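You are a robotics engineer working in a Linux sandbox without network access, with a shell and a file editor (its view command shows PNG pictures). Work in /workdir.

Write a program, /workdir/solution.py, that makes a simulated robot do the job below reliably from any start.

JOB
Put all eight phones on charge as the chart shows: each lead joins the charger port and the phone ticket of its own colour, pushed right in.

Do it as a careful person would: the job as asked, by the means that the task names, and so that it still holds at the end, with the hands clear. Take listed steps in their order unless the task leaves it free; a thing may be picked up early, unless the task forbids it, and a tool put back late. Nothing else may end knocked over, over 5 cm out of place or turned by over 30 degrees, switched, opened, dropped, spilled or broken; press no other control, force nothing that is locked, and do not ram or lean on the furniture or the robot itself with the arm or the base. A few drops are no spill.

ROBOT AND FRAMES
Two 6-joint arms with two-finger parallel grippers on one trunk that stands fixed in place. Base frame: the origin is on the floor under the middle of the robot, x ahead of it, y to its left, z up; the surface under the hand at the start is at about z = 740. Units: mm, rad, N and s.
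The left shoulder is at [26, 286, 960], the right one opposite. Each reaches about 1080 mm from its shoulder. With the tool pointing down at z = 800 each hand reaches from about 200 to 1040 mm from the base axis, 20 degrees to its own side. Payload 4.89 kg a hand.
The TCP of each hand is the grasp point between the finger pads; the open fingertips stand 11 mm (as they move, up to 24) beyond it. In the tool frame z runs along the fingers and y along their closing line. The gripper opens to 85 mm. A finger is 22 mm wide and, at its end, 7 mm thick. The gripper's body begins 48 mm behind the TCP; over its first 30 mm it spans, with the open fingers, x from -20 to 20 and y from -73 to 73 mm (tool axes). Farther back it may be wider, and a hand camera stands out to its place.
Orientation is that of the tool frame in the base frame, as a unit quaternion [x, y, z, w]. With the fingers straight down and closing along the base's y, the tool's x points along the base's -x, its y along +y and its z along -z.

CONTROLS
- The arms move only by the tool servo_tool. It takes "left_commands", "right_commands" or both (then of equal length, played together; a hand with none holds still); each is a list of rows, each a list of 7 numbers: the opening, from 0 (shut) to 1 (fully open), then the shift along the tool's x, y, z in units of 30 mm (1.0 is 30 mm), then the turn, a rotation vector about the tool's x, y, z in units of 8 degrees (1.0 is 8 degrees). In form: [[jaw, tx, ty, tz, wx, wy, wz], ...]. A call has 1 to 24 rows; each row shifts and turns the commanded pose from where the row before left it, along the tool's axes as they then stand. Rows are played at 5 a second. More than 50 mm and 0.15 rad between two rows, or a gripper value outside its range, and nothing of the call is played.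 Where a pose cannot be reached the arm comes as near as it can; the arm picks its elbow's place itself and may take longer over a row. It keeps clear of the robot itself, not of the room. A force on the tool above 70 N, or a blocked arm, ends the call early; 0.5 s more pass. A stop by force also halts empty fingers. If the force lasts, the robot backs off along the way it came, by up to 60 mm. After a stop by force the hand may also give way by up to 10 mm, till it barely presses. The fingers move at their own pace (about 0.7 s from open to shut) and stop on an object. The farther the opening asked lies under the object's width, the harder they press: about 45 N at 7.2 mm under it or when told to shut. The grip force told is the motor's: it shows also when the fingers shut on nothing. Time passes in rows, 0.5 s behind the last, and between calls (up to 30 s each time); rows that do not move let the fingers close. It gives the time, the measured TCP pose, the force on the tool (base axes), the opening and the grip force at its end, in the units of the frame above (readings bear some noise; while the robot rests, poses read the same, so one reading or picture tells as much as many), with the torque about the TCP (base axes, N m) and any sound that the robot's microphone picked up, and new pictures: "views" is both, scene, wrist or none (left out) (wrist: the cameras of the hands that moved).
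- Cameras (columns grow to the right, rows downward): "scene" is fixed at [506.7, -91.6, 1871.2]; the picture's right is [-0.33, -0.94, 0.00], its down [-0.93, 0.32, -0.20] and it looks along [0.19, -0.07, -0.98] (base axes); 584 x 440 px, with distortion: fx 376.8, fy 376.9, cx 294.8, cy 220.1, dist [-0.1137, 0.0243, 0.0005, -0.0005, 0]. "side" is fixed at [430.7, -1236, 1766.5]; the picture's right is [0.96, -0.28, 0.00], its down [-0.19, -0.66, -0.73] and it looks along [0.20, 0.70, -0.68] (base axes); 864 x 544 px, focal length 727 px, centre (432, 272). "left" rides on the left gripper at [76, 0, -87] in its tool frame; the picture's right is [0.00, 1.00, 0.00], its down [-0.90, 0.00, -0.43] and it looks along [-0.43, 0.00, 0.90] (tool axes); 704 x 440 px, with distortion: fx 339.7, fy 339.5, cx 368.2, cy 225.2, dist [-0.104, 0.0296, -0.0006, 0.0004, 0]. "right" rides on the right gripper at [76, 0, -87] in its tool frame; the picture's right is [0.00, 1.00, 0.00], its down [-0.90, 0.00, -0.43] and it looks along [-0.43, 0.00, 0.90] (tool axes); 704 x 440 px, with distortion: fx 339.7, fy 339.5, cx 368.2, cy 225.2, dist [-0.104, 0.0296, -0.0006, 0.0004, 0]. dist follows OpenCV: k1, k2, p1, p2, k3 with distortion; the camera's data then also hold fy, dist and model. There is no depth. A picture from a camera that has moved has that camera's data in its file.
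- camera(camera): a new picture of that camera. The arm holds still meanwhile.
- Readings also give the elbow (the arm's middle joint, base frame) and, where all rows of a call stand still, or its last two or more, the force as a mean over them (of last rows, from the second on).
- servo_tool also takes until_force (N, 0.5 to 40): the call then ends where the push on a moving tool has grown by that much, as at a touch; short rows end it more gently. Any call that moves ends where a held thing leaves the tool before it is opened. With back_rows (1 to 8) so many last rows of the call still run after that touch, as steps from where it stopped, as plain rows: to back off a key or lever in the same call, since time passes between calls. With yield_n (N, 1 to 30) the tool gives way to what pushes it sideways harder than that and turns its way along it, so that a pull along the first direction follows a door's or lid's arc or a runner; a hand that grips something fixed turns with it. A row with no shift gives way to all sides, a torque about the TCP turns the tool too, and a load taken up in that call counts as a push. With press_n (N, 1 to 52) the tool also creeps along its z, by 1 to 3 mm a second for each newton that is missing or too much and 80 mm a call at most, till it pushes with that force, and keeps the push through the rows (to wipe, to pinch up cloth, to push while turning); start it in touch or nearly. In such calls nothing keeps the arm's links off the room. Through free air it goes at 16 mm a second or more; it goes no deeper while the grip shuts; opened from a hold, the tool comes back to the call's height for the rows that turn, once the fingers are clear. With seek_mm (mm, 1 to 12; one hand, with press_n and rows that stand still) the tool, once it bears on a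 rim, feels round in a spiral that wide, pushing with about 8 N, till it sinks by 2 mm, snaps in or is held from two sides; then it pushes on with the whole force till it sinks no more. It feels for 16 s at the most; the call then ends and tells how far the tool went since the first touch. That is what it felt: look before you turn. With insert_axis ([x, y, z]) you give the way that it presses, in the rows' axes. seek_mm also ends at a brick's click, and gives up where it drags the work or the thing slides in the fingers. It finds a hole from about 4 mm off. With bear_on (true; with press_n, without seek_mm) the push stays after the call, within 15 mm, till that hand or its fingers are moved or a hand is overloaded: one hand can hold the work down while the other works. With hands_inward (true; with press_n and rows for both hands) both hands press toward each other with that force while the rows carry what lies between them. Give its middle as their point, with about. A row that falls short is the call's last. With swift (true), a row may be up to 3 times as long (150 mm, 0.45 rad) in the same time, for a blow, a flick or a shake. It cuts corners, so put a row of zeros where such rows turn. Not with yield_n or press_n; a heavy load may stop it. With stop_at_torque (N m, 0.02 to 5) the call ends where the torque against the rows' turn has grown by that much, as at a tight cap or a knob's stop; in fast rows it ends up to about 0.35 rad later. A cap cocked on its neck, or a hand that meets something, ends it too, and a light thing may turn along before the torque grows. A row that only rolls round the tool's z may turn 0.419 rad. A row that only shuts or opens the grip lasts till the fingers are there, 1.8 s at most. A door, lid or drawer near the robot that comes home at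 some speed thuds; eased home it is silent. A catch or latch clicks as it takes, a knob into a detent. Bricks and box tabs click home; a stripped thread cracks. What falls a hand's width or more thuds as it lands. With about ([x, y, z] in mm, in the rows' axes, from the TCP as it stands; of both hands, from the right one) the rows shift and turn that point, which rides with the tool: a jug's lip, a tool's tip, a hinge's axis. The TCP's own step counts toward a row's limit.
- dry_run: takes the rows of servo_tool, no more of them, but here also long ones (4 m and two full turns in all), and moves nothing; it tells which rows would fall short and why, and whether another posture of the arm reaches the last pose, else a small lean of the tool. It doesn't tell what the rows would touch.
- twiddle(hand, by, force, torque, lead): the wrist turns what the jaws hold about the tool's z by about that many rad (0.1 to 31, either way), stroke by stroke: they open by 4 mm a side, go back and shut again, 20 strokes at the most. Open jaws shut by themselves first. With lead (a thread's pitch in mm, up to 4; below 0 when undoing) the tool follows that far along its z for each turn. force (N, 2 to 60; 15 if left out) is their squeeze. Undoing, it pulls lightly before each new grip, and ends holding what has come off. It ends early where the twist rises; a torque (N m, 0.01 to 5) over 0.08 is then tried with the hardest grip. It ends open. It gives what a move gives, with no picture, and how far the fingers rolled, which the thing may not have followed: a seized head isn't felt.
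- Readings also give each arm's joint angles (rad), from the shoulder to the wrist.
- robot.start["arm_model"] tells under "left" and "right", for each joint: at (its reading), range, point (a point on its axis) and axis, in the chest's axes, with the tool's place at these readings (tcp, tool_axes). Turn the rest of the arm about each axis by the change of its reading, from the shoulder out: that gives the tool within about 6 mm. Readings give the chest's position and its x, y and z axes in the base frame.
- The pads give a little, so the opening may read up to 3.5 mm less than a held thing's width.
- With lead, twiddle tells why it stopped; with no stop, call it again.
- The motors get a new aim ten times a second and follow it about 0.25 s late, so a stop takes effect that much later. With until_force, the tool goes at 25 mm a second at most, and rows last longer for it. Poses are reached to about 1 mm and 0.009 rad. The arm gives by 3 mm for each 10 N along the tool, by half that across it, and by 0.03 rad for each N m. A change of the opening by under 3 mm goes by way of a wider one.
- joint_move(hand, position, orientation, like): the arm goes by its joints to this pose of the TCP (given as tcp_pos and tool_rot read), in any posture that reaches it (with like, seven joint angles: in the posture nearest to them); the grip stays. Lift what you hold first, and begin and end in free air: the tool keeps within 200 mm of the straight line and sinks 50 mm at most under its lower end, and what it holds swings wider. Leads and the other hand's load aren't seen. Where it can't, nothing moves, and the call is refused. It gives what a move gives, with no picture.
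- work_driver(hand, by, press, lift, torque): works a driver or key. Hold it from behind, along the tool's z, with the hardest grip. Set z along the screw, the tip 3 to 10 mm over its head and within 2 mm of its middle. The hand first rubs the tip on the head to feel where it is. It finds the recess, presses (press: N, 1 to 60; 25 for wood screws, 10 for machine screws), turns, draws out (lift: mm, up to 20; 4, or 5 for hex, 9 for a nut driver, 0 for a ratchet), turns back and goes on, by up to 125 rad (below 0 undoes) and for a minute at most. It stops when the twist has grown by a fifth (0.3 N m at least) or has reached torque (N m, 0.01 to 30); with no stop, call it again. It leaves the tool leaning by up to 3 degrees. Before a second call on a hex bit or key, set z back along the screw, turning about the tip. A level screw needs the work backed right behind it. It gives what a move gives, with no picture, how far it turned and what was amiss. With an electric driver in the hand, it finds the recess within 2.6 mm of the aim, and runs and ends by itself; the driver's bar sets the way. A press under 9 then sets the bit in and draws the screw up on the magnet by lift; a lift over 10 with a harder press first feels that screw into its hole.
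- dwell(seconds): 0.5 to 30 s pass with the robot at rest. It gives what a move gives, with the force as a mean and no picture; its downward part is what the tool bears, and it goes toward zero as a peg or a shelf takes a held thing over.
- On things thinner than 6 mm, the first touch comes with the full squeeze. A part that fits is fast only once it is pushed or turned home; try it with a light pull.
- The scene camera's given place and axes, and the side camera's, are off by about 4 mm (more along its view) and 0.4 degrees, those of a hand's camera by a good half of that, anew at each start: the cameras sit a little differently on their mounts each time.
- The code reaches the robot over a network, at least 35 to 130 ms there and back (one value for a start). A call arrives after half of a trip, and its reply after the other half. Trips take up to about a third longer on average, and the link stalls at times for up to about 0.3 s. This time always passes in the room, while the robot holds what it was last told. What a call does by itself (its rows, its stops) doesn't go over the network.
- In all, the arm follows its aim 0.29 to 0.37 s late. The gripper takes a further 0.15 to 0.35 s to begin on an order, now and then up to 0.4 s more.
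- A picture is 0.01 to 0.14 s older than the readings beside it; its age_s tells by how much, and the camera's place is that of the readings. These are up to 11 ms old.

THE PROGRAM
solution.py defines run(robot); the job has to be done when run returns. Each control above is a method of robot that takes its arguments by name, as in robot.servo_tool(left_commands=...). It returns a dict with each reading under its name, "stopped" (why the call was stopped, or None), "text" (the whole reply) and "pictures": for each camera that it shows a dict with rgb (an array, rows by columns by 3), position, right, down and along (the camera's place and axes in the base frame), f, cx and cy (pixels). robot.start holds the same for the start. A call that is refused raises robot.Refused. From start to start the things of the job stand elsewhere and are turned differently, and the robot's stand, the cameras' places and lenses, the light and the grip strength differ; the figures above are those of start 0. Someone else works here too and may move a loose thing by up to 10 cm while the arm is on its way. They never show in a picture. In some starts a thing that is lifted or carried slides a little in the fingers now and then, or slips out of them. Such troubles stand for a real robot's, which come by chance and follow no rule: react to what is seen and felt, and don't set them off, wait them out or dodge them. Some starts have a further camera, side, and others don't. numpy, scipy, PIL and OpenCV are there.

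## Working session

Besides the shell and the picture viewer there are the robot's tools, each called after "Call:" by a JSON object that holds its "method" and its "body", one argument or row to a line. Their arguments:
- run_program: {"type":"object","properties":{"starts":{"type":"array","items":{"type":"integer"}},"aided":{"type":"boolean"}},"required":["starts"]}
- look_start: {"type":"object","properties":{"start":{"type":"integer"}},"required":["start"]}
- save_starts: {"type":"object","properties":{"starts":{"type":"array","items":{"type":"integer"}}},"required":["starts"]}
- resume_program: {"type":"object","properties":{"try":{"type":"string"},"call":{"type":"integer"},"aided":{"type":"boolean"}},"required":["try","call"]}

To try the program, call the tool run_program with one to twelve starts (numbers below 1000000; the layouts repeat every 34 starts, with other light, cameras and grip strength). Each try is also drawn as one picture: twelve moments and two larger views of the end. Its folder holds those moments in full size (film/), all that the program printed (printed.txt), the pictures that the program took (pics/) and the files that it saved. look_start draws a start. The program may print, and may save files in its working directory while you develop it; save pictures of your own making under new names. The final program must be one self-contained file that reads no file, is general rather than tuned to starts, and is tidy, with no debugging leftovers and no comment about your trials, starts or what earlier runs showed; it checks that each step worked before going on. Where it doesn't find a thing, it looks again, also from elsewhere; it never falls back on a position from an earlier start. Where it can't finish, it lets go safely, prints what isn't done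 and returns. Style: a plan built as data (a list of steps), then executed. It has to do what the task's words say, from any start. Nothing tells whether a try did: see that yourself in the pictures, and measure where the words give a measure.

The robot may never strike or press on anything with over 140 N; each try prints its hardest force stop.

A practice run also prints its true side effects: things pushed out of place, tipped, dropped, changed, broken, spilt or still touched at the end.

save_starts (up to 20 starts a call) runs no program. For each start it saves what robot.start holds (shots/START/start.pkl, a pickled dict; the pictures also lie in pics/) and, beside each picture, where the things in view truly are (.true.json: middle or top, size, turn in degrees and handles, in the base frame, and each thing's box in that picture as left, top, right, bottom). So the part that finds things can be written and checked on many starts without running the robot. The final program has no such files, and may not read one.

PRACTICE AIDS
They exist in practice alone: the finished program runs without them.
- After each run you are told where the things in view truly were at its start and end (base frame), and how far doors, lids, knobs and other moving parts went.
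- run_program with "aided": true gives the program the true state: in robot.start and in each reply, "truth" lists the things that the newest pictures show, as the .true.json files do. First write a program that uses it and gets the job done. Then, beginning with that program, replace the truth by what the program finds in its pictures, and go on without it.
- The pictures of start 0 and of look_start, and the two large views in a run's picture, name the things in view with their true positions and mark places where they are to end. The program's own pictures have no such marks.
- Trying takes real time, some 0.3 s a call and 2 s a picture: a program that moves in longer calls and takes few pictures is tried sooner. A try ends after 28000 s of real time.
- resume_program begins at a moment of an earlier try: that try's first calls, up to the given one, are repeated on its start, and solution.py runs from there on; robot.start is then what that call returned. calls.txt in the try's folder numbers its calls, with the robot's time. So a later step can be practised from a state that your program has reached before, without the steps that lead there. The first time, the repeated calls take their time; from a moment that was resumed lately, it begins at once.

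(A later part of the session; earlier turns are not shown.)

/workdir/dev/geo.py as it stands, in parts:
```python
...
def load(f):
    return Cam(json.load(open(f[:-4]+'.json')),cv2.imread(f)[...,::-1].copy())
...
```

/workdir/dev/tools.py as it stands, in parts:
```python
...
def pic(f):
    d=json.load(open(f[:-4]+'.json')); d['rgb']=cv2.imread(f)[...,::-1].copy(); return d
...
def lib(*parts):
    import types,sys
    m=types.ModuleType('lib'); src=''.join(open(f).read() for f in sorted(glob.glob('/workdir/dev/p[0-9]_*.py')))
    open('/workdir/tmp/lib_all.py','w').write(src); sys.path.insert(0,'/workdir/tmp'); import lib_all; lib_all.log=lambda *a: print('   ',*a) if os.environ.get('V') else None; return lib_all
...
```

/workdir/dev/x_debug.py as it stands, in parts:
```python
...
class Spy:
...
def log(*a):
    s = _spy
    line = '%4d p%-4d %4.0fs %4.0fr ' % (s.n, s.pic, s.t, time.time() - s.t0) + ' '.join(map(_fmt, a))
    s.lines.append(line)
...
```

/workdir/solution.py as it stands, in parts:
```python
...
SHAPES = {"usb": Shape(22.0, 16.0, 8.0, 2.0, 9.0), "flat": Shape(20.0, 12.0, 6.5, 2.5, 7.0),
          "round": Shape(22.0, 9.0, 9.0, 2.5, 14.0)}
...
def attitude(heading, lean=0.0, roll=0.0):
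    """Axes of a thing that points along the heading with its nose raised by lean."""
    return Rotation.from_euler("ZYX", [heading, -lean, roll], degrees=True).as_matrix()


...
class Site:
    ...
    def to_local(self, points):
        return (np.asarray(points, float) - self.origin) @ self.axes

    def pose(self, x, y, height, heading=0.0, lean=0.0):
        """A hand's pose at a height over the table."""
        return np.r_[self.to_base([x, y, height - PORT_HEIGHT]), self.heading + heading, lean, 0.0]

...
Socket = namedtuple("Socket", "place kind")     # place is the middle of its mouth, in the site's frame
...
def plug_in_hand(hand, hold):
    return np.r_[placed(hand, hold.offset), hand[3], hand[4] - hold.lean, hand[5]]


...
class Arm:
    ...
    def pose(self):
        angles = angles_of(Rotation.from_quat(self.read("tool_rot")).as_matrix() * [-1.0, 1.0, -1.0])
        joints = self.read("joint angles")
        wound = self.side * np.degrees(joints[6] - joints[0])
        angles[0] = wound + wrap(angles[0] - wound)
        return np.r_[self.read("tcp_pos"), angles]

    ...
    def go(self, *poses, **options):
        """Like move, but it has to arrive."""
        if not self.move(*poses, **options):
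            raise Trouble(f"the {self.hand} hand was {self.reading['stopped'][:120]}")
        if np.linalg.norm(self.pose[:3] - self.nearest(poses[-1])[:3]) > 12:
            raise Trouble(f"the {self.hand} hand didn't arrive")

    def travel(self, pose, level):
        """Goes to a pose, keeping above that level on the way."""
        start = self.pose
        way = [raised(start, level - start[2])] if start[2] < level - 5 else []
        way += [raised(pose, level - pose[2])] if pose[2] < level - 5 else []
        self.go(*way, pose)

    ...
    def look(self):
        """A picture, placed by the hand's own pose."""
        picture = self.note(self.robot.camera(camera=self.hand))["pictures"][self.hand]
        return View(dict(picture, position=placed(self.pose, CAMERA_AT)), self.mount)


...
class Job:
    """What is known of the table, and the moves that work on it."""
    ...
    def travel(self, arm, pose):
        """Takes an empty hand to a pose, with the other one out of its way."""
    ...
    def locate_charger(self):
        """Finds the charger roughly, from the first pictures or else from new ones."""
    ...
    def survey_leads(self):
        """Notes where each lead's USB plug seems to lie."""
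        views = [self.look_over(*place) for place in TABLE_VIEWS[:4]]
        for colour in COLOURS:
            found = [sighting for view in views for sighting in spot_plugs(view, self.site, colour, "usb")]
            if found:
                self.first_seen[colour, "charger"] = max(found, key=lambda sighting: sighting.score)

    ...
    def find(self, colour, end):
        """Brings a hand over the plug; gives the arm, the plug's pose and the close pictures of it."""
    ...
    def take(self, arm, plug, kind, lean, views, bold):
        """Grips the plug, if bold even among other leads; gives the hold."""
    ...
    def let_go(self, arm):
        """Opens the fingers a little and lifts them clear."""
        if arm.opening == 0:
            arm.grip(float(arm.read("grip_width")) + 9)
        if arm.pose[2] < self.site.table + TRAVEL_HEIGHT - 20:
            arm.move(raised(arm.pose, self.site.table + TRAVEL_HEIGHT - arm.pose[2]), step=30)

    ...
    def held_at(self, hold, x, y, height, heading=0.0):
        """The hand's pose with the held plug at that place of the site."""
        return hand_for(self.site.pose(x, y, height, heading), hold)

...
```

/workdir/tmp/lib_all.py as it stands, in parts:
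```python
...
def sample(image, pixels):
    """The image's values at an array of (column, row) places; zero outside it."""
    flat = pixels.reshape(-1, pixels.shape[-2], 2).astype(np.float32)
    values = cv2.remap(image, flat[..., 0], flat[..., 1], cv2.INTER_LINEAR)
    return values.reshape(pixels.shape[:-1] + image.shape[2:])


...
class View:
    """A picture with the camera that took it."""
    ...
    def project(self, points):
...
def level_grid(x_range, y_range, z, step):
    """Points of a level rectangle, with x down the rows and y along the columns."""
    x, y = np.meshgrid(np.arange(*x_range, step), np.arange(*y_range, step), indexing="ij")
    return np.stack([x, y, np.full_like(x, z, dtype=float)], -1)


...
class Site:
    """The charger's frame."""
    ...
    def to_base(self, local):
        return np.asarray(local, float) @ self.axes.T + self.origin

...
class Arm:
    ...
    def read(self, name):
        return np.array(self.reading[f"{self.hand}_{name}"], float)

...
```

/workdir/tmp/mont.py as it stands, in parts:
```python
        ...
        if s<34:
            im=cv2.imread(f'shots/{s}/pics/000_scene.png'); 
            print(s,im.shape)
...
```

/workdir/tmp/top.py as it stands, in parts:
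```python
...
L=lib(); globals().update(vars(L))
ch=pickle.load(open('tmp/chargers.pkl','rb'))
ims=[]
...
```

View /workdir/tmp/a.png

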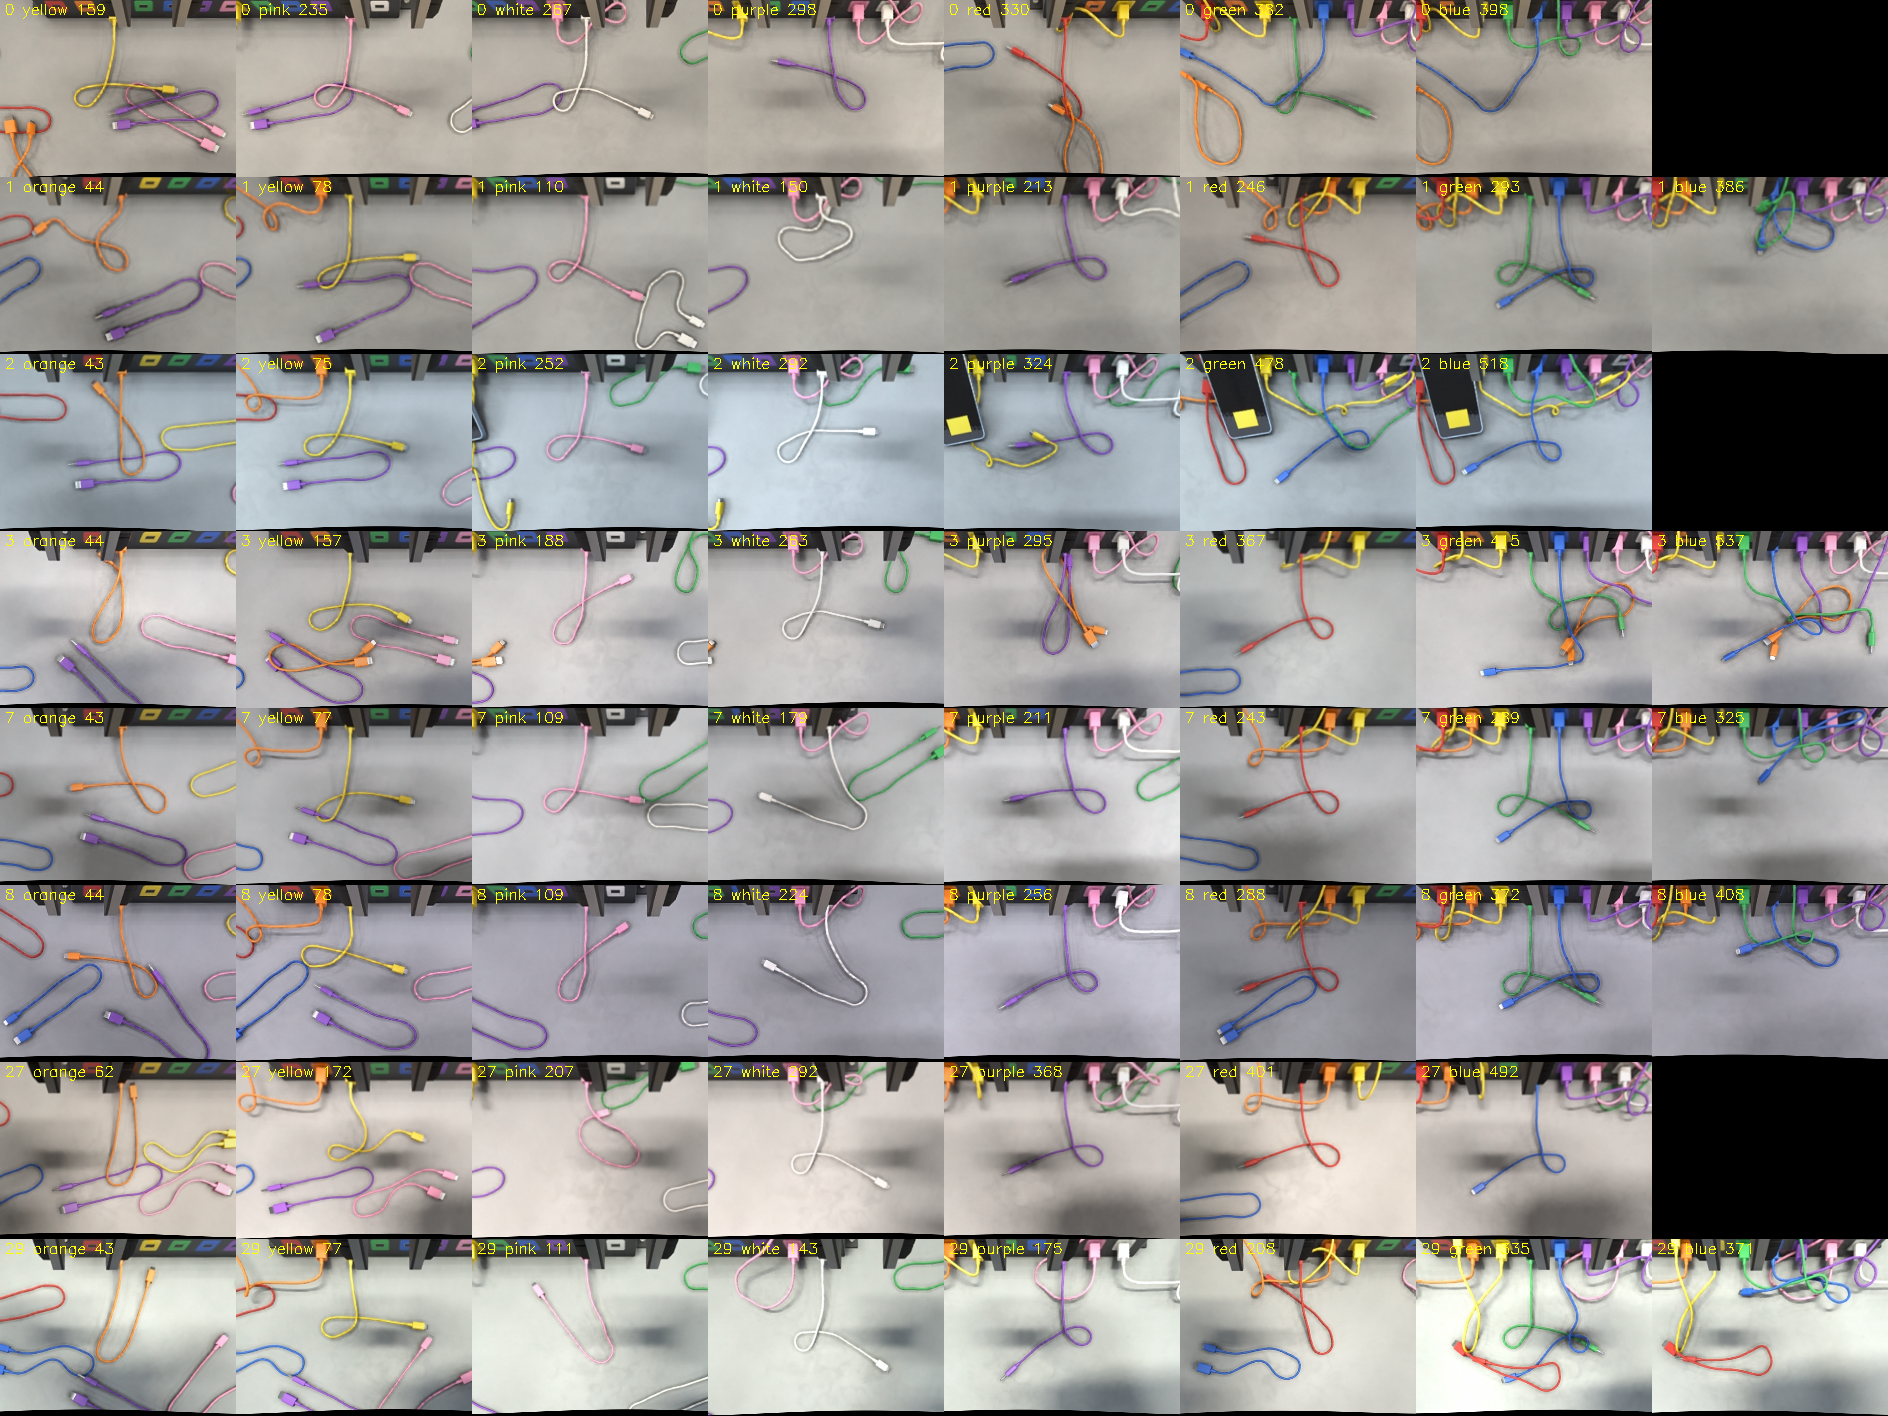

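```bash
cd /workdir && cat > dev/x_hang.py <<'EOF'
def run(robot):
    robot = Spy(robot)
    job = Job(robot)
    job.locate_charger()
    site = job.site
    left, right = job.arms
    def truth():
        r = robot.camera(camera='scene')
        T = r['truth']; T = T['things'] if isinstance(T, dict) else T
        return {t['name']: t for t in T}
    def plug_of(T, name, kind):
        t = T[name]; h = t['turn'] + 90 if 'turn' in t else t['turn_deg'] + 90
        m = np.array(t['middle'], float)
        return np.r_[m[:2] + attitude(h)[:2, 0] * (SHAPES[kind].length / 2 - 4.5), site.table + SHAPES[kind].thick / 2, h, 0, 0]
    right.travel(right.rest, site.table + 135)
    job.survey_leads()
    job.arms = [left, right]
    def pick(colour):
        job.sockets[colour, 'charger'] = Socket(np.array([0., 450, 0]), 'usb')
        arm, plug, views = job.find(colour, 'charger')
        return arm, job.take(arm, plug, 'usb', 0, views, True)
    arm, hold = pick('red')
    s = site.to_local(plug_in_hand(arm.pose, hold)[:3]); h = arm.pose[3]
    arm.go(job.held_at(hold, s[0], s[1], 60, h), job.held_at(hold, -60, 830, 60, 90), job.held_at(hold, -60, 830, 8, 90)); job.let_go(arm)
    arm, hold = pick('blue')
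    s = site.to_local(plug_in_hand(arm.pose, hold)[:3]); h = arm.pose[3]
    y0 = 520
    right.go(np.r_[site.pose(-150, 130, 170)[:3], 90, 55, 0])
    def show(tag, pic=False):
        T = truth(); o = []
        for name in ('blue phone plug', 'blue lead'):
            if name in T:
                o.append(site.to_local(T[name]['middle']) + [0, -y0, 30]); o.append([v for k, v in T[name].items() if 'turn' in k])
        if pic: right.look()
        log(tag, *o)
    for z in (60, 100, 140, 180, 240):
        arm.go(job.held_at(hold, s[0], s[1], z, h)); show(('lift', z, s.round(), round(h)))
    arm.go(job.held_at(hold, -100, y0, 240, 0)); show('air', True)
    for z in (180, 140, 100, 60, 30):
        arm.go(job.held_at(hold, -100, y0, z, 0)); show(('lower', z), True)
    paths = {
      'V55': [(-165, -200, 55, 0), (-165, 0, 55, 0)],
      'V100': [(-165, -200, 100, 0), (-165, 0, 100, 0)],
      'Vdiag55': [(-200, -130, 55, 0)],
      'Vdiag100': [(-200, -130, 100, 0)],
      'Vshort': [(-140, -110, 55, 0), (-120, 0, 55, 0)],
      'Vback': [(-100, -140, 55, 0), (-220, 30, 55, 0)],
      'Vturn': [(-130, -130, 55, -60), (-130, 0, 55, -60)],
      'Vturn+': [(-130, -130, 55, 60), (-130, 0, 55, 60)],
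      'A55': [(-165, 200, 55, 0), (-165, 0, 55, 0)],
      'A100': [(-165, 200, 100, 0), (-165, 0, 100, 0)],
      'Adiag100': [(-200, 130, 100, 0)],
      'straight': [(-200, 0, 100, 0)],
    }
    for name, way in paths.items():
        p = site.to_local(plug_in_hand(arm.pose, hold)[:3])
        x, y, z, h = way[0]
        arm.go(job.held_at(hold, p[0], p[1], 240, 0), job.held_at(hold, x, y + y0, 240, h), job.held_at(hold, x, y + y0, z, h), step=35)
        show(name + ' down')
        arm.go(*[job.held_at(hold, x, y + y0, z, h) for x, y, z, h in way[1:]], job.held_at(hold, -26, y0, way[-1][2]), job.held_at(hold, -14, y0, 30), job.held_at(hold, 0, y0, 30), step=35)
        show(name + ' END', True)
    job.let_go(arm)
EOF
cat > mk.sh <<'EOF'
#!/bin/bash
cd /workdir; cat dev/p[0-9]_*.py dev/$1 dev/x_debug.py > solution.py; python -c "import solution" && wc -l solution.py
EOF
chmod +x mk.sh; ./mk.sh x_hang.py; python -c "
import json;print(json.load(open('shots/8/pics/000_scene.true.json'))['things'][:3])"
```

```text
1325 solution.py
[{'name': 'orange lead', 'centre': [781.0, -112.0, 742.0], 'corners': [[819.0, -164.0, 742.0], [764.0, -32.0, 743.0], [732.0, -49.0, 744.0], [797.0, -180.0, 742.0]], 'top_z': 745.0, 'box': [296, 207, 348, 238]}, {'name': 'orange usb plug', 'centre': [723.0, -29.0, 744.0], 'size': [16.0, 8.0, 31.0], 'yaw': 25.0, 'tilt': 90, 'foot_top_z': [740.0, 748.0], 'box': [281, 212, 296, 220]}, {'name': 'orange phone plug', 'centre': [756.0, -14.0, 743.0], 'size': [12.0, 7.0, 27.0], 'yaw': 25.0, 'tilt': 90, 'foot_top_z': [740.0, 747.0], 'box': [288, 201, 299, 208]}]
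```

Call:
{"method": "run_program", "body": {
  "starts": [3,8,14],
  "aided": true
}}

```text
start 3: the program ran to its end; ended at 85 s after 31 calls; force stops 0; side effects: cb red lead a on the floor; cb blue lead a is still touched; picture: runs/012_start3/film.png
truly, at the start (base frame, mm): orange lead middle [758.0, -71.0, 756.0]; orange usb plug middle [723.0, 7.0, 744.0], turned 39.0 degrees; orange phone plug middle [751.0, 29.0, 743.0], turned 39.0 degrees; red lead middle [685.0, 215.0, 742.0]; red usb plug middle [728.0, 306.0, 744.0], turned -36.0 degrees; red phone plug middle [759.0, 287.0, 744.0], turned -36.0 degrees; yellow lead middle [746.0, -323.0, 742.0]; yellow usb plug middle [701.0, -405.0, 744.0], turned 146.0 degrees; yellow phone plug middle [731.0, -425.0, 743.0], turned 146.0 degrees; blue lead middle [550.0, 149.0, 742.0]; blue usb plug middle [520.0, 245.0, 744.0], turned 7.0 degrees; blue phone plug middle [555.0, 249.0, 743.0], turned 7.0 degrees; green lead middle [768.0, -469.0, 743.0]; green usb plug middle [794.0, -529.0, 744.0], turned 171.0 degrees; green phone plug middle [830.0, -537.0, 744.0], turned 171.0 degrees; pink lead middle [628.0, -177.0, 742.0]
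truly, at the end (base frame, mm): orange lead middle [758.0, -71.0, 756.0]; orange usb plug middle [723.0, 7.0, 744.0], turned 39.0 degrees; orange phone plug middle [751.0, 29.0, 743.0], turned 39.0 degrees; red lead middle [732.0, 400.0, 119.0]; red usb plug middle [659.0, 352.0, 13.0], turned 133.0 degrees; red phone plug middle [685.0, 488.0, 122.0], turned 41.0 degrees; yellow lead middle [746.0, -323.0, 742.0]; yellow usb plug middle [701.0, -405.0, 744.0], turned 146.0 degrees; yellow phone plug middle [731.0, -425.0, 743.0], turned 146.0 degrees; blue lead middle [545.0, 151.0, 759.0]; blue usb plug middle [524.0, 245.0, 800.0], turned 7.0 degrees; blue phone plug middle [555.0, 249.0, 744.0], turned 7.0 degrees; green lead middle [768.0, -469.0, 743.0]; green usb plug middle [794.0, -529.0, 744.0], turned 171.0 degrees; green phone plug middle [830.0, -537.0, 744.0], turned 171.0 degrees; pink lead middle [628.0, -177.0, 742.0]
Traceback (most recent call last):
  File "solution.py", line 1319, in run
    _run(robot)
    ~~~~^^^^^^^
  File "solution.py", line 1261, in run
    arm.go(job.held_at(hold, s[0], s[1], z, h)); show(('lift', z, s.round(), round(h)))
                                                 ~~~~^^^^^^^^^^^^^^^^^^^^^^^^^^^^^^^^^^
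  File "solution.py", line 1257, in show
    o.append(site.to_local(T[name]['middle']) + [0, -y0, 30]); o.append([v for k, v in T[name].items() if 'turn' in k])
                           ~~~~~~~^^^^^^^^^^
KeyError: 'middle'

troubles 0 real 130 cpu 35

start 8: the program ran to its end; ended at 85 s after 31 calls; force stops 0; side effects: cb red lead a on the floor; cb red lead b on the floor; cb blue lead a is still touched; picture: runs/012_start8/film.png
truly, at the start (base frame, mm): orange lead middle [781.0, -112.0, 742.0]; orange usb plug middle [723.0, -29.0, 744.0], turned 25.0 degrees; orange phone plug middle [756.0, -14.0, 743.0], turned 25.0 degrees; red lead middle [782.0, 169.0, 742.0]; red usb plug middle [825.0, 261.0, 744.0], turned -36.0 degrees; red phone plug middle [856.0, 242.0, 744.0], turned -36.0 degrees; yellow lead middle [790.0, -278.0, 742.0]; yellow usb plug middle [778.0, -378.0, 744.0], turned -176.0 degrees; yellow phone plug middle [814.0, -376.0, 743.0], turned -176.0 degrees; blue lead middle [670.0, 73.0, 742.0]; blue usb plug middle [597.0, 143.0, 744.0], turned 36.0 degrees; blue phone plug middle [626.0, 164.0, 743.0], turned 36.0 degrees; green lead middle [792.0, -489.0, 742.0]; green usb plug middle [788.0, -591.0, 744.0], turned -172.0 degrees; green phone plug middle [824.0, -588.0, 744.0], turned -172.0 degrees; pink lead middle [691.0, -235.0, 742.0]
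truly, at the end (base frame, mm): orange lead middle [781.0, -112.0, 742.0]; orange usb plug middle [723.0, -29.0, 744.0], turned 25.0 degrees; orange phone plug middle [756.0, -14.0, 743.0], turned 25.0 degrees; red lead middle [756.0, 484.0, 111.0]; red usb plug middle [778.0, 441.0, 15.0], turned 66.0 degrees; red phone plug middle [794.0, 518.0, 16.0], turned 106.0 degrees; yellow lead middle [790.0, -278.0, 742.0]; yellow usb plug middle [778.0, -378.0, 744.0], turned -176.0 degrees; yellow phone plug middle [814.0, -376.0, 743.0], turned -176.0 degrees; blue lead middle [662.0, 71.0, 759.0]; blue usb plug middle [595.0, 143.0, 800.0], turned 37.0 degrees; blue phone plug middle [626.0, 164.0, 744.0], turned 36.0 degrees; green lead middle [792.0, -489.0, 742.0]; green usb plug middle [788.0, -591.0, 744.0], turned -172.0 degrees; green phone plug middle [824.0, -588.0, 744.0], turned -172.0 degrees; pink lead middle [691.0, -235.0, 742.0]
Traceback (most recent call last):
  File "solution.py", line 1319, in run
    _run(robot)
    ~~~~^^^^^^^
  File "solution.py", line 1261, in run
    arm.go(job.held_at(hold, s[0], s[1], z, h)); show(('lift', z, s.round(), round(h)))
                                                 ~~~~^^^^^^^^^^^^^^^^^^^^^^^^^^^^^^^^^^
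  File "solution.py", line 1257, in show
    o.append(site.to_local(T[name]['middle']) + [0, -y0, 30]); o.append([v for k, v in T[name].items() if 'turn' in k])
                           ~~~~~~~^^^^^^^^^^
KeyError: 'middle'

troubles 0 real 133 cpu 33

start 14: the program ran to its end; ended at 88 s after 31 calls; force stops 0; side effects: cb red lead b on the floor; cb blue lead a is still touched; picture: runs/012_start14/film.png
truly, at the start (base frame, mm): orange lead middle [720.0, -209.0, 744.0]; orange usb plug middle [750.0, -112.0, 745.0], turned -28.0 degrees; orange phone plug middle [783.0, -131.0, 744.0], turned -28.0 degrees; red lead middle [863.0, 12.0, 742.0]; red usb plug middle [849.0, 108.0, 744.0], turned 9.0 degrees; red phone plug middle [885.0, 116.0, 744.0], turned 9.0 degrees; yellow lead middle [832.0, -312.0, 742.0]; yellow usb plug middle [795.0, -406.0, 744.0], turned 169.0 degrees; yellow phone plug middle [830.0, -412.0, 743.0], turned 169.0 degrees; blue lead middle [618.0, 152.0, 742.0]; blue usb plug middle [664.0, 242.0, 744.0], turned -37.0 degrees; blue phone plug middle [693.0, 220.0, 743.0], turned -37.0 degrees; green lead middle [819.0, -565.0, 742.0]; green usb plug middle [789.0, -662.0, 744.0], turned 173.0 degrees; green phone plug middle [825.0, -669.0, 744.0], turned 173.0 degrees; pink lead middle [643.0, -253.0, 742.0]
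truly, at the end (base frame, mm): orange lead middle [720.0, -209.0, 744.0]; orange usb plug middle [750.0, -112.0, 745.0], turned -28.0 degrees; orange phone plug middle [783.0, -131.0, 744.0], turned -28.0 degrees; red lead middle [859.0, 420.0, 101.0]; red usb plug middle [784.0, 346.0, 147.0], turned -168.0 degrees; red phone plug middle [822.0, 515.0, 6.0], turned -9.0 degrees; yellow lead middle [832.0, -312.0, 742.0]; yellow usb plug middle [795.0, -406.0, 744.0], turned 169.0 degrees; yellow phone plug middle [830.0, -412.0, 743.0], turned 169.0 degrees; blue lead middle [614.0, 160.0, 759.0]; blue usb plug middle [665.0, 243.0, 801.0], turned -37.0 degrees; blue phone plug middle [693.0, 220.0, 744.0], turned -38.0 degrees; green lead middle [819.0, -565.0, 742.0]; green usb plug middle [789.0, -662.0, 744.0], turned 173.0 degrees; green phone plug middle [825.0, -669.0, 744.0], turned 173.0 degrees; pink lead middle [643.0, -253.0, 742.0]
Traceback (most recent call last):
  File "solution.py", line 1319, in run
    _run(robot)
    ~~~~^^^^^^^
  File "solution.py", line 1261, in run
    arm.go(job.held_at(hold, s[0], s[1], z, h)); show(('lift', z, s.round(), round(h)))
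                                                 ~~~~^^^^^^^^^^^^^^^^^^^^^^^^^^^^^^^^^^
  File "solution.py", line 1257, in show
    o.append(site.to_local(T[name]['middle']) + [0, -y0, 30]); o.append([v for k, v in T[name].items() if 'turn' in k])
                           ~~~~~~~^^^^^^^^^^
KeyError: 'middle'

troubles 0 real 132 cpu 33
```

```bash
cd /workdir && cat > tmp/tab2.py <<'EOF'
import sys; sys.path.insert(0,'dev')
from tools import *
L=lib(); globals().update(vars(L))
ch=pickle.load(open('tmp/chargers.pkl','rb'))
ims=[]
for s in map(int,sys.argv[1:]):
    c=ch[s]; site=Site(c[0],c[1],770,0)
    g=level_grid((-400,400),(-1000,1000),-30,4.0)[::-1,::-1]; G=site.to_base(g)
    v=View(pic(f'shots/{s}/pics/000_scene.png')); out=sample(v.rgb,v.project(G)).astype(np.uint8)[...,::-1].copy()
    for y in range(-800,801,200): cv2.line(out,((1000-y)//4,0),((1000-y)//4,12),(0,255,255),1); cv2.putText(out,str(y),((1000-y)//4-12,24),0,.35,(0,255,255),1)
    cv2.putText(out,f'{s} {c[0]:.0f} {c[1]:.0f}',(4,190),0,.5,(0,255,255),1); ims.append(out)
cv2.imwrite('tmp/a.png',np.vstack([np.hstack(ims[i:i+3]) for i in range(0,len(ims),3)]))
EOF
python tmp/tab2.py 0 1 3 8 14 16 21 27 30; python -c "
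import pickle,numpy as np
ch=pickle.load(open('tmp/chargers.pkl','rb')); print({s:(round(c[0]),round(c[1])) for s,c in (ch.items() if isinstance(ch,dict) else enumerate(ch))})"
```

```text
{0: (775, -232), 1: (825, -180), 2: (829, -278), 3: (773, -184), 4: (775, -232), 5: (875, -230), 6: (725, -130), 7: (775, -230), 8: (825, -130), 9: (723, -280), 10: (779, -128), 11: (729, -126), 12: (825, -128), 13: (775, -234), 14: (875, -232), 15: (825, -282), 16: (825, -178), 17: (775, -182), 18: (825, -130), 19: (827, -178), 20: (777, -228), 21: (823, -128), 22: (775, -178), 23: (879, -228), 24: (773, -178), 25: (775, -230), 26: (823, -128), 27: (827, -80), 28: (869, -282), 29: (825, -130), 30: (779, -180), 31: (773, -228), 32: (873, -286), 33: (773, -232)}
```

View /workdir/tmp/a.png

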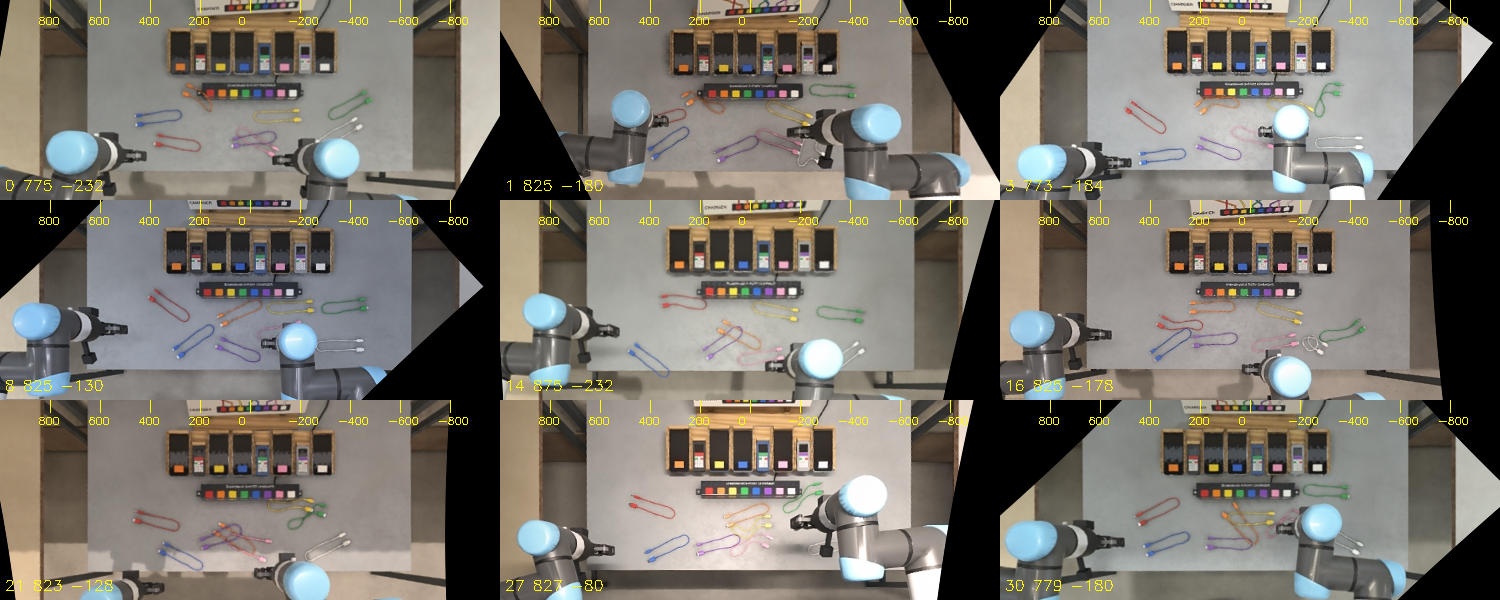

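```bash
cd /workdir && python - <<'EOF'
p='dev/x_hang.py'; s=open(p).read()
s=s.replace("job.held_at(hold, s[0], s[1], 60, h), job.held_at(hold, -60, 830, 60, 90), job.held_at(hold, -60, 830, 8, 90))","job.held_at(hold, s[0], s[1], 200, h), job.held_at(hold, -160, 100, 200, -90), job.held_at(hold, -160, 60, 60, -90), job.held_at(hold, -160, -20, 12, -90))")
s=s.replace("T[name]['middle']","T[name]['centre']").replace("[v for k, v in T[name].items() if 'turn' in k]","(T[name].get('yaw'), T[name].get('tilt'), T[name].get('foot_top_z'))").replace("y0 = 520","y0 = 420")
s=s.replace("site.pose(-150, 130, 170)[:3], 90, 55, 0","site.pose(-190, 20, 170)[:3], 90, 55, 0")
open(p,'w').write(s)
EOF
./mk.sh x_hang.py
```

```text
1325 solution.py
```

Call:
{"method": "run_program", "body": {
  "starts": [8,11],
  "aided": true
}}

```text
start 8: the program ran to its end; ended at 210 s after 121 calls; force stops 0; side effects: none; picture: runs/013_start8/film.png
truly, at the start (base frame, mm): orange lead middle [781.0, -112.0, 742.0]; orange usb plug middle [723.0, -29.0, 744.0], turned 25.0 degrees; orange phone plug middle [756.0, -14.0, 743.0], turned 25.0 degrees; red lead middle [782.0, 169.0, 742.0]; red usb plug middle [825.0, 261.0, 744.0], turned -36.0 degrees; red phone plug middle [856.0, 242.0, 744.0], turned -36.0 degrees; yellow lead middle [790.0, -278.0, 742.0]; yellow usb plug middle [778.0, -378.0, 744.0], turned -176.0 degrees; yellow phone plug middle [814.0, -376.0, 743.0], turned -176.0 degrees; blue lead middle [670.0, 73.0, 742.0]; blue usb plug middle [597.0, 143.0, 744.0], turned 36.0 degrees; blue phone plug middle [626.0, 164.0, 743.0], turned 36.0 degrees; green lead middle [792.0, -489.0, 742.0]; green usb plug middle [788.0, -591.0,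 744.0], turned -172.0 degrees; green phone plug middle [824.0, -588.0, 744.0], turned -172.0 degrees; pink lead middle [691.0, -235.0, 742.0]
truly, at the end (base frame, mm): orange lead middle [781.0, -112.0, 742.0]; orange usb plug middle [723.0, -29.0, 744.0], turned 25.0 degrees; orange phone plug middle [756.0, -14.0, 743.0], turned 25.0 degrees; red lead middle [629.0, -6.0, 745.0]; red usb plug middle [660.0, -141.0, 744.0], turned 20.0 degrees; red phone plug middle [737.0, 85.0, 744.0], turned 123.0 degrees; yellow lead middle [790.0, -278.0, 742.0]; yellow usb plug middle [778.0, -378.0, 744.0], turned -176.0 degrees; yellow phone plug middle [814.0, -376.0, 743.0], turned -176.0 degrees; blue lead middle [678.0, 303.0, 743.0]; blue usb plug middle [806.0, 284.0, 745.0], turned -111.0 degrees; blue phone plug middle [644.0, 180.0, 743.0], turned 180.0 degrees; green lead middle [792.0, -489.0, 742.0]; green usb plug middle [788.0, -591.0, 744.0], turned -172.0 degrees; green phone plug middle [824.0, -588.0, 744.0], turned -172.0 degrees; pink lead middle [691.0, -235.0, 742.0]
troubles 0 real 437 cpu 41

start 11: the program ran to its end; ended at 214 s after 120 calls; force stops 0; side effects: none; picture: runs/013_start11/film.png
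truly, at the start (base frame, mm): orange lead middle [653.0, -113.0, 742.0]; orange usb plug middle [646.0, -12.0, 744.0], turned -6.0 degrees; orange phone plug middle [681.0, -16.0, 743.0], turned -6.0 degrees; red lead middle [755.0, 212.0, 742.0]; red usb plug middle [683.0, 284.0, 744.0], turned 35.0 degrees; red phone plug middle [711.0, 306.0, 744.0], turned 35.0 degrees; yellow lead middle [575.0, -154.0, 742.0]; yellow usb plug middle [548.0, -252.0, 744.0], turned 175.0 degrees; yellow phone plug middle [584.0, -255.0, 743.0], turned 175.0 degrees; blue lead middle [466.0, 118.0, 742.0]; blue usb plug middle [504.0, 211.0, 744.0], turned -32.0 degrees; blue phone plug middle [535.0, 192.0, 743.0], turned -32.0 degrees; green lead middle [716.0, -463.0, 742.0]; green usb plug middle [744.0, -561.0, 744.0], turned -154.0 degrees; green phone plug middle [777.0, -547.0, 744.0], turned -154.0 degrees; pink lead middle [503.0, -216.0, 743.0]
truly, at the end (base frame, mm): orange lead middle [653.0, -113.0, 742.0]; orange usb plug middle [646.0, -12.0, 744.0], turned -6.0 degrees; orange phone plug middle [681.0, -16.0, 743.0], turned -6.0 degrees; red lead middle [556.0, -4.0, 752.0]; red usb plug middle [569.0, -137.0, 745.0], turned -176.0 degrees; red phone plug middle [619.0, 116.0, 744.0], turned 150.0 degrees; yellow lead middle [575.0, -154.0, 742.0]; yellow usb plug middle [548.0, -252.0, 744.0], turned 175.0 degrees; yellow phone plug middle [584.0, -255.0, 743.0], turned 175.0 degrees; blue lead middle [592.0, 305.0, 742.0]; blue usb plug middle [718.0, 287.0, 745.0], turned -112.0 degrees; blue phone plug middle [571.0, 182.0, 743.0], turned -174.0 degrees; green lead middle [716.0, -463.0, 742.0]; green usb plug middle [744.0, -561.0, 744.0], turned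 -154.0 degrees; green phone plug middle [777.0, -547.0, 744.0], turned -154.0 degrees; pink lead middle [503.0, -216.0, 743.0]
troubles 0 real 432 cpu 40
```

```bash
cd /workdir && for s in 8 11; do grep -v "sight\|grip\|down \[.*False\|width" runs/013_start$s/log.txt | cut -c 24-150 > tmp/l$s.txt; done; paste tmp/l8.txt tmp/l11.txt | sed 's/\.0//g; s/None//g; s/(, , )//g' | cut -c1-230; python - <<'EOF'
import glob,cv2,numpy as np
fs=sorted(glob.glob('runs/013_start8/pics/*_right.png'),key=lambda f:int(f.split('/')[-1].split('_')[0]))[-18:]
ims=[cv2.resize(cv2.imread(f)[0:300,120:620],None,fx=.75,fy=.75,interpolation=cv2.INTER_AREA) for f in fs]
for i,im in enumerate(ims): cv2.putText(im,str(i),(4,16),0,.6,(0,255,255),2)
ims+= [ims[0]*0]*2
cv2.imwrite('tmp/a.png',np.vstack([np.hstack(ims[i:i+5]) for i in range(0,20,5)]))
EOF
```

```text
('lift', 60, array([-228.,  287.,  -26.]), 125) [-193.8 -119.6 3.1] (37, 90, [740, 747]) [-157.4 -211.2 17.1] (, 	('lift', 60, array([-221.,  344.,  -26.]), 58) [-191 -102 4] (-33, 90, [740, 747]) [-266 -168 19] (, 
('lift', 100, array([-228.,  287.,  -26.]), 125) [-199.4 -99.5 4.1] (31, 89, [740, 748]) [-172.2 -201 30.1] (, 	('lift', 100, array([-221.,  344.,  -26.]), 58) [-190 -101 6] (-37, 81, [739, 752]) [-265 -167 47] (, Non
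('lift', 140, array([-228.,  287.,  -26.]), 125) [-201.2 -85.4 7.1] (25, 76, [738, 755]) [-164 -190.1 62.1] (, 	('lift', 140, array([-221.,  344.,  -26.]), 58) [-189 -100 7] (-42, 69, [738, 757]) [-262 -165 74] (, Non
('lift', 180, array([-228.,  287.,  -26.]), 125) [-200.2 -85.5 9.1] (12, 65, [737, 760]) [-168 -187 90.1] (, 	('lift', 180, array([-221.,  344.,  -26.]), 58) [-187 -99 8] (-50, 60, [737, 760]) [-257 -160 98] (, 
('lift', 240, array([-228.,  287.,  -26.]), 125) [-191.5 -102.6 11.1] (-22, 47, [737, 766]) [-175 -188.9 132.1] (, 	('lift', 240, array([-221.,  344.,  -26.]), 58) [-189 -102 12] (-81, 43, [737, 766]) [-255 -149 135] (, N
air [-185.1 -82.7 12.1] (-139, 29, [738, 765]) [-209.1 -20.3 147.1] 	air [-182 -86 12] (-157, 33, [738, 765]) [-204 -16 145] 
('lower', 180) [-186.1 -79.7 9.1] (-154, 52, [737, 761]) [-216.7 1.8 109.1] 	('lower', 180) [-184 -83 9] (-162, 54, [737, 762]) [-213 1 108] 
('lower', 140) [-184.1 -82.7 8.1] (-156, 66, [737, 758]) [-214.5 9.8 79.1] 	('lower', 140) [-184 -83 8] (-161, 66, [737, 759]) [-211 11 78] 
('lower', 100) [-175.4 -99.9 6.1] (-149, 90, [740, 751]) [-208.6 4.7 37.1] 	('lower', 100) [-176 -100 6] (-152, 89, [740, 752]) [-207 7 39] 
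('lower', 60) [-173.5 -101.9 5.1] (-147, 90, [740, 750]) [-215.7 0.8 19.1] 	('lower', 60) [-175 -101 5] (-150, 90, [740, 751]) [-212 3 20] 
('lower', 30) [-172.5 -100.9 3.1] (-144, 90, [740, 747]) [-219.7 -2.1 9.1] 	('lower', 30) [-173 -100 3] (-148, 90, [740, 747]) [-216 1 8] 
V55 down [-183 -134.8 7.1] (-48, 90, [740, 754]) [-266.1 -196.3 17.1] 	V55 down [-184 -135 7] (-47, 90, [740, 754]) [-263 -199 19] 
V55 END [-149.9 -125.3 3.1] (-167, 90, [740, 747]) [-137.8 -4.5 9.1] 	V55 END [-146 -125 3] (-168, 90, [740, 747]) [-133 -4 9] 
V100 down [-166.4 -153.1 7.1] (-57, 90, [740, 753]) [-260.2 -198.4 37.1] 	V100 down [-163 -152 7] (-59, 90, [740, 753]) [-258 -197 37] 
V100 END [-151.1 -136.3 4.1] (-169, 90, [740, 748]) [-136.9 -10.5 9.1] 	V100 END [-149 -135 4] (-171, 90, [740, 747]) [-134 -10 9] 
Vdiag55 down [-185.1 -137.7 7.1] (-87, 88, [740, 754]) [-292.1 -135.9 12.1] 	Vdiag55 down [-185 -139 7] (-86, 89, [740, 754]) [-291 -139 13] 
Vdiag55 END [-139.3 -148.5 3.1] (-163, 90, [740, 747]) [-138.1 -21.5 9.1] 	Vdiag55 END [-135 -150 3] (-165, 90, [740, 747]) [-132 -22 8] 
Vdiag100 down [-167.2 -143 7.1] (-88, 90, [740, 754]) [-280 -131.1 31.1] 	Vdiag100 down [-165 -145 7] (-90, 90, [740, 754]) [-278 -133 30] 
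Vdiag100 END [-136.2 -144.6 4.1] (-163, 90, [740, 748]) [-136 -18.6 9.1] 	Vdiag100 END [-134 -147 4] (-165, 90, [740, 747]) [-133 -20 8] 
Vshort down [-143.1 -139.5 7.1] (-96, 90, [740, 754]) [-241.6 -110.7 18.1] 	Vshort down [-141 -138 7] (-98, 90, [740, 754]) [-240 -108 19] 
Vshort END [-131 -134.7 3.1] (-158, 90, [740, 747]) [-135.9 -12.6 9.1] 	Vshort END [-128 -134 3] (-160, 90, [740, 747]) [-131 -13 8] 
Vback down [-111.3 -152 7.1] (-81, 90, [740, 754]) [-207.2 -142.3 19.1] 	Vback down [-109 -152 7] (-84, 90, [740, 754]) [-205 -140 19] 
Vback END [-184.6 -107.7 3.1] (180, 90, [740, 747]) [-142.5 9.6 9.1] 	Vback END [-176 -111 3] (180, 90, [740, 747]) [-135 7 8] 
Vturn down [-180 -131.8 7.1] (-163, 90, [740, 753]) [-182.3 -33.8 20.1] 	Vturn down [-172 -134 6] (-160, 90, [740, 753]) [-181 -37 18] 
Vturn END [-182.5 -104.8 3.1] (180, 90, [740, 747]) [-139.5 11.5 9.1] 	Vturn END [-176 -106 3] (179, 90, [740, 747]) [-135 11 9] 
Vturn+ down [-175.9 -126.9 7.1] (0, 90, [740, 753]) [-186.6 -223.7 24.1] 	Vturn+ down [-168 -125 7] (-1, 90, [740, 754]) [-182 -221 21] 
Vturn+ END [-50.7 57 3.1] (-24, 90, [740, 747]) [-105 -18.1 9.1] 	Vturn+ END [-41 53 3] (-29, 90, [740, 747]) [-101 -17 7] 
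A55 down [-227.6 118.1 7.1] (-141, 90, [740, 754]) [-274 212.9 12.1] 	A55 down [-223 117 7] (-143, 89, [740, 754]) [-272 211 13] 
A55 END [-21.3 22.4 3.1] (-54, 90, [740, 747]) [-106.9 -12.1 8.1] 	A55 END [-21 34 3] (-49, 90, [740, 747]) [-101 -11 8] 
A100 down [-208 95.7 7.1] (-142, 90, [740, 754]) [-263.3 195.7 33.1] 	A100 down [-205 101 7] (-140, 90, [740, 754]) [-262 198 31] 
A100 END [-105.3 79.9 4.1] (5, 90, [740, 748]) [-108 -18.1 8.1] 	A100 END [-19 41 3] (-53, 90, [740, 747]) [-101 -8 7] 
Adiag100 down [-222.7 59 7.1] (-118, 90, [740, 754]) [-300.4 130.3 36.1] 	Adiag100 down [-227 40 7] (-132, 90, [740, 754]) [-295 128 31] 
Adiag100 END [-80.2 -85.5 3.1] (-137, 90, [740, 747]) [-121.5 8.2 9.1] 	Adiag100 END [-141 -95 3] (-169, 90, [740, 747]) [-126 18 7] 
straight down [-218.8 -64.1 7.1] (-113, 90, [740, 754]) [-300.7 0.3 36.1] 	straight down [-179 -91 7] (-122, 89, [740, 754]) [-278 -22 28] 
straight END [-175.5 -103.9 4.1] (-180, 90, [740, 748]) [-137.5 12.5 8.1] 	straight END [-155 -112 4] (-174, 90, [740, 747]) [-131 6 7] 
```

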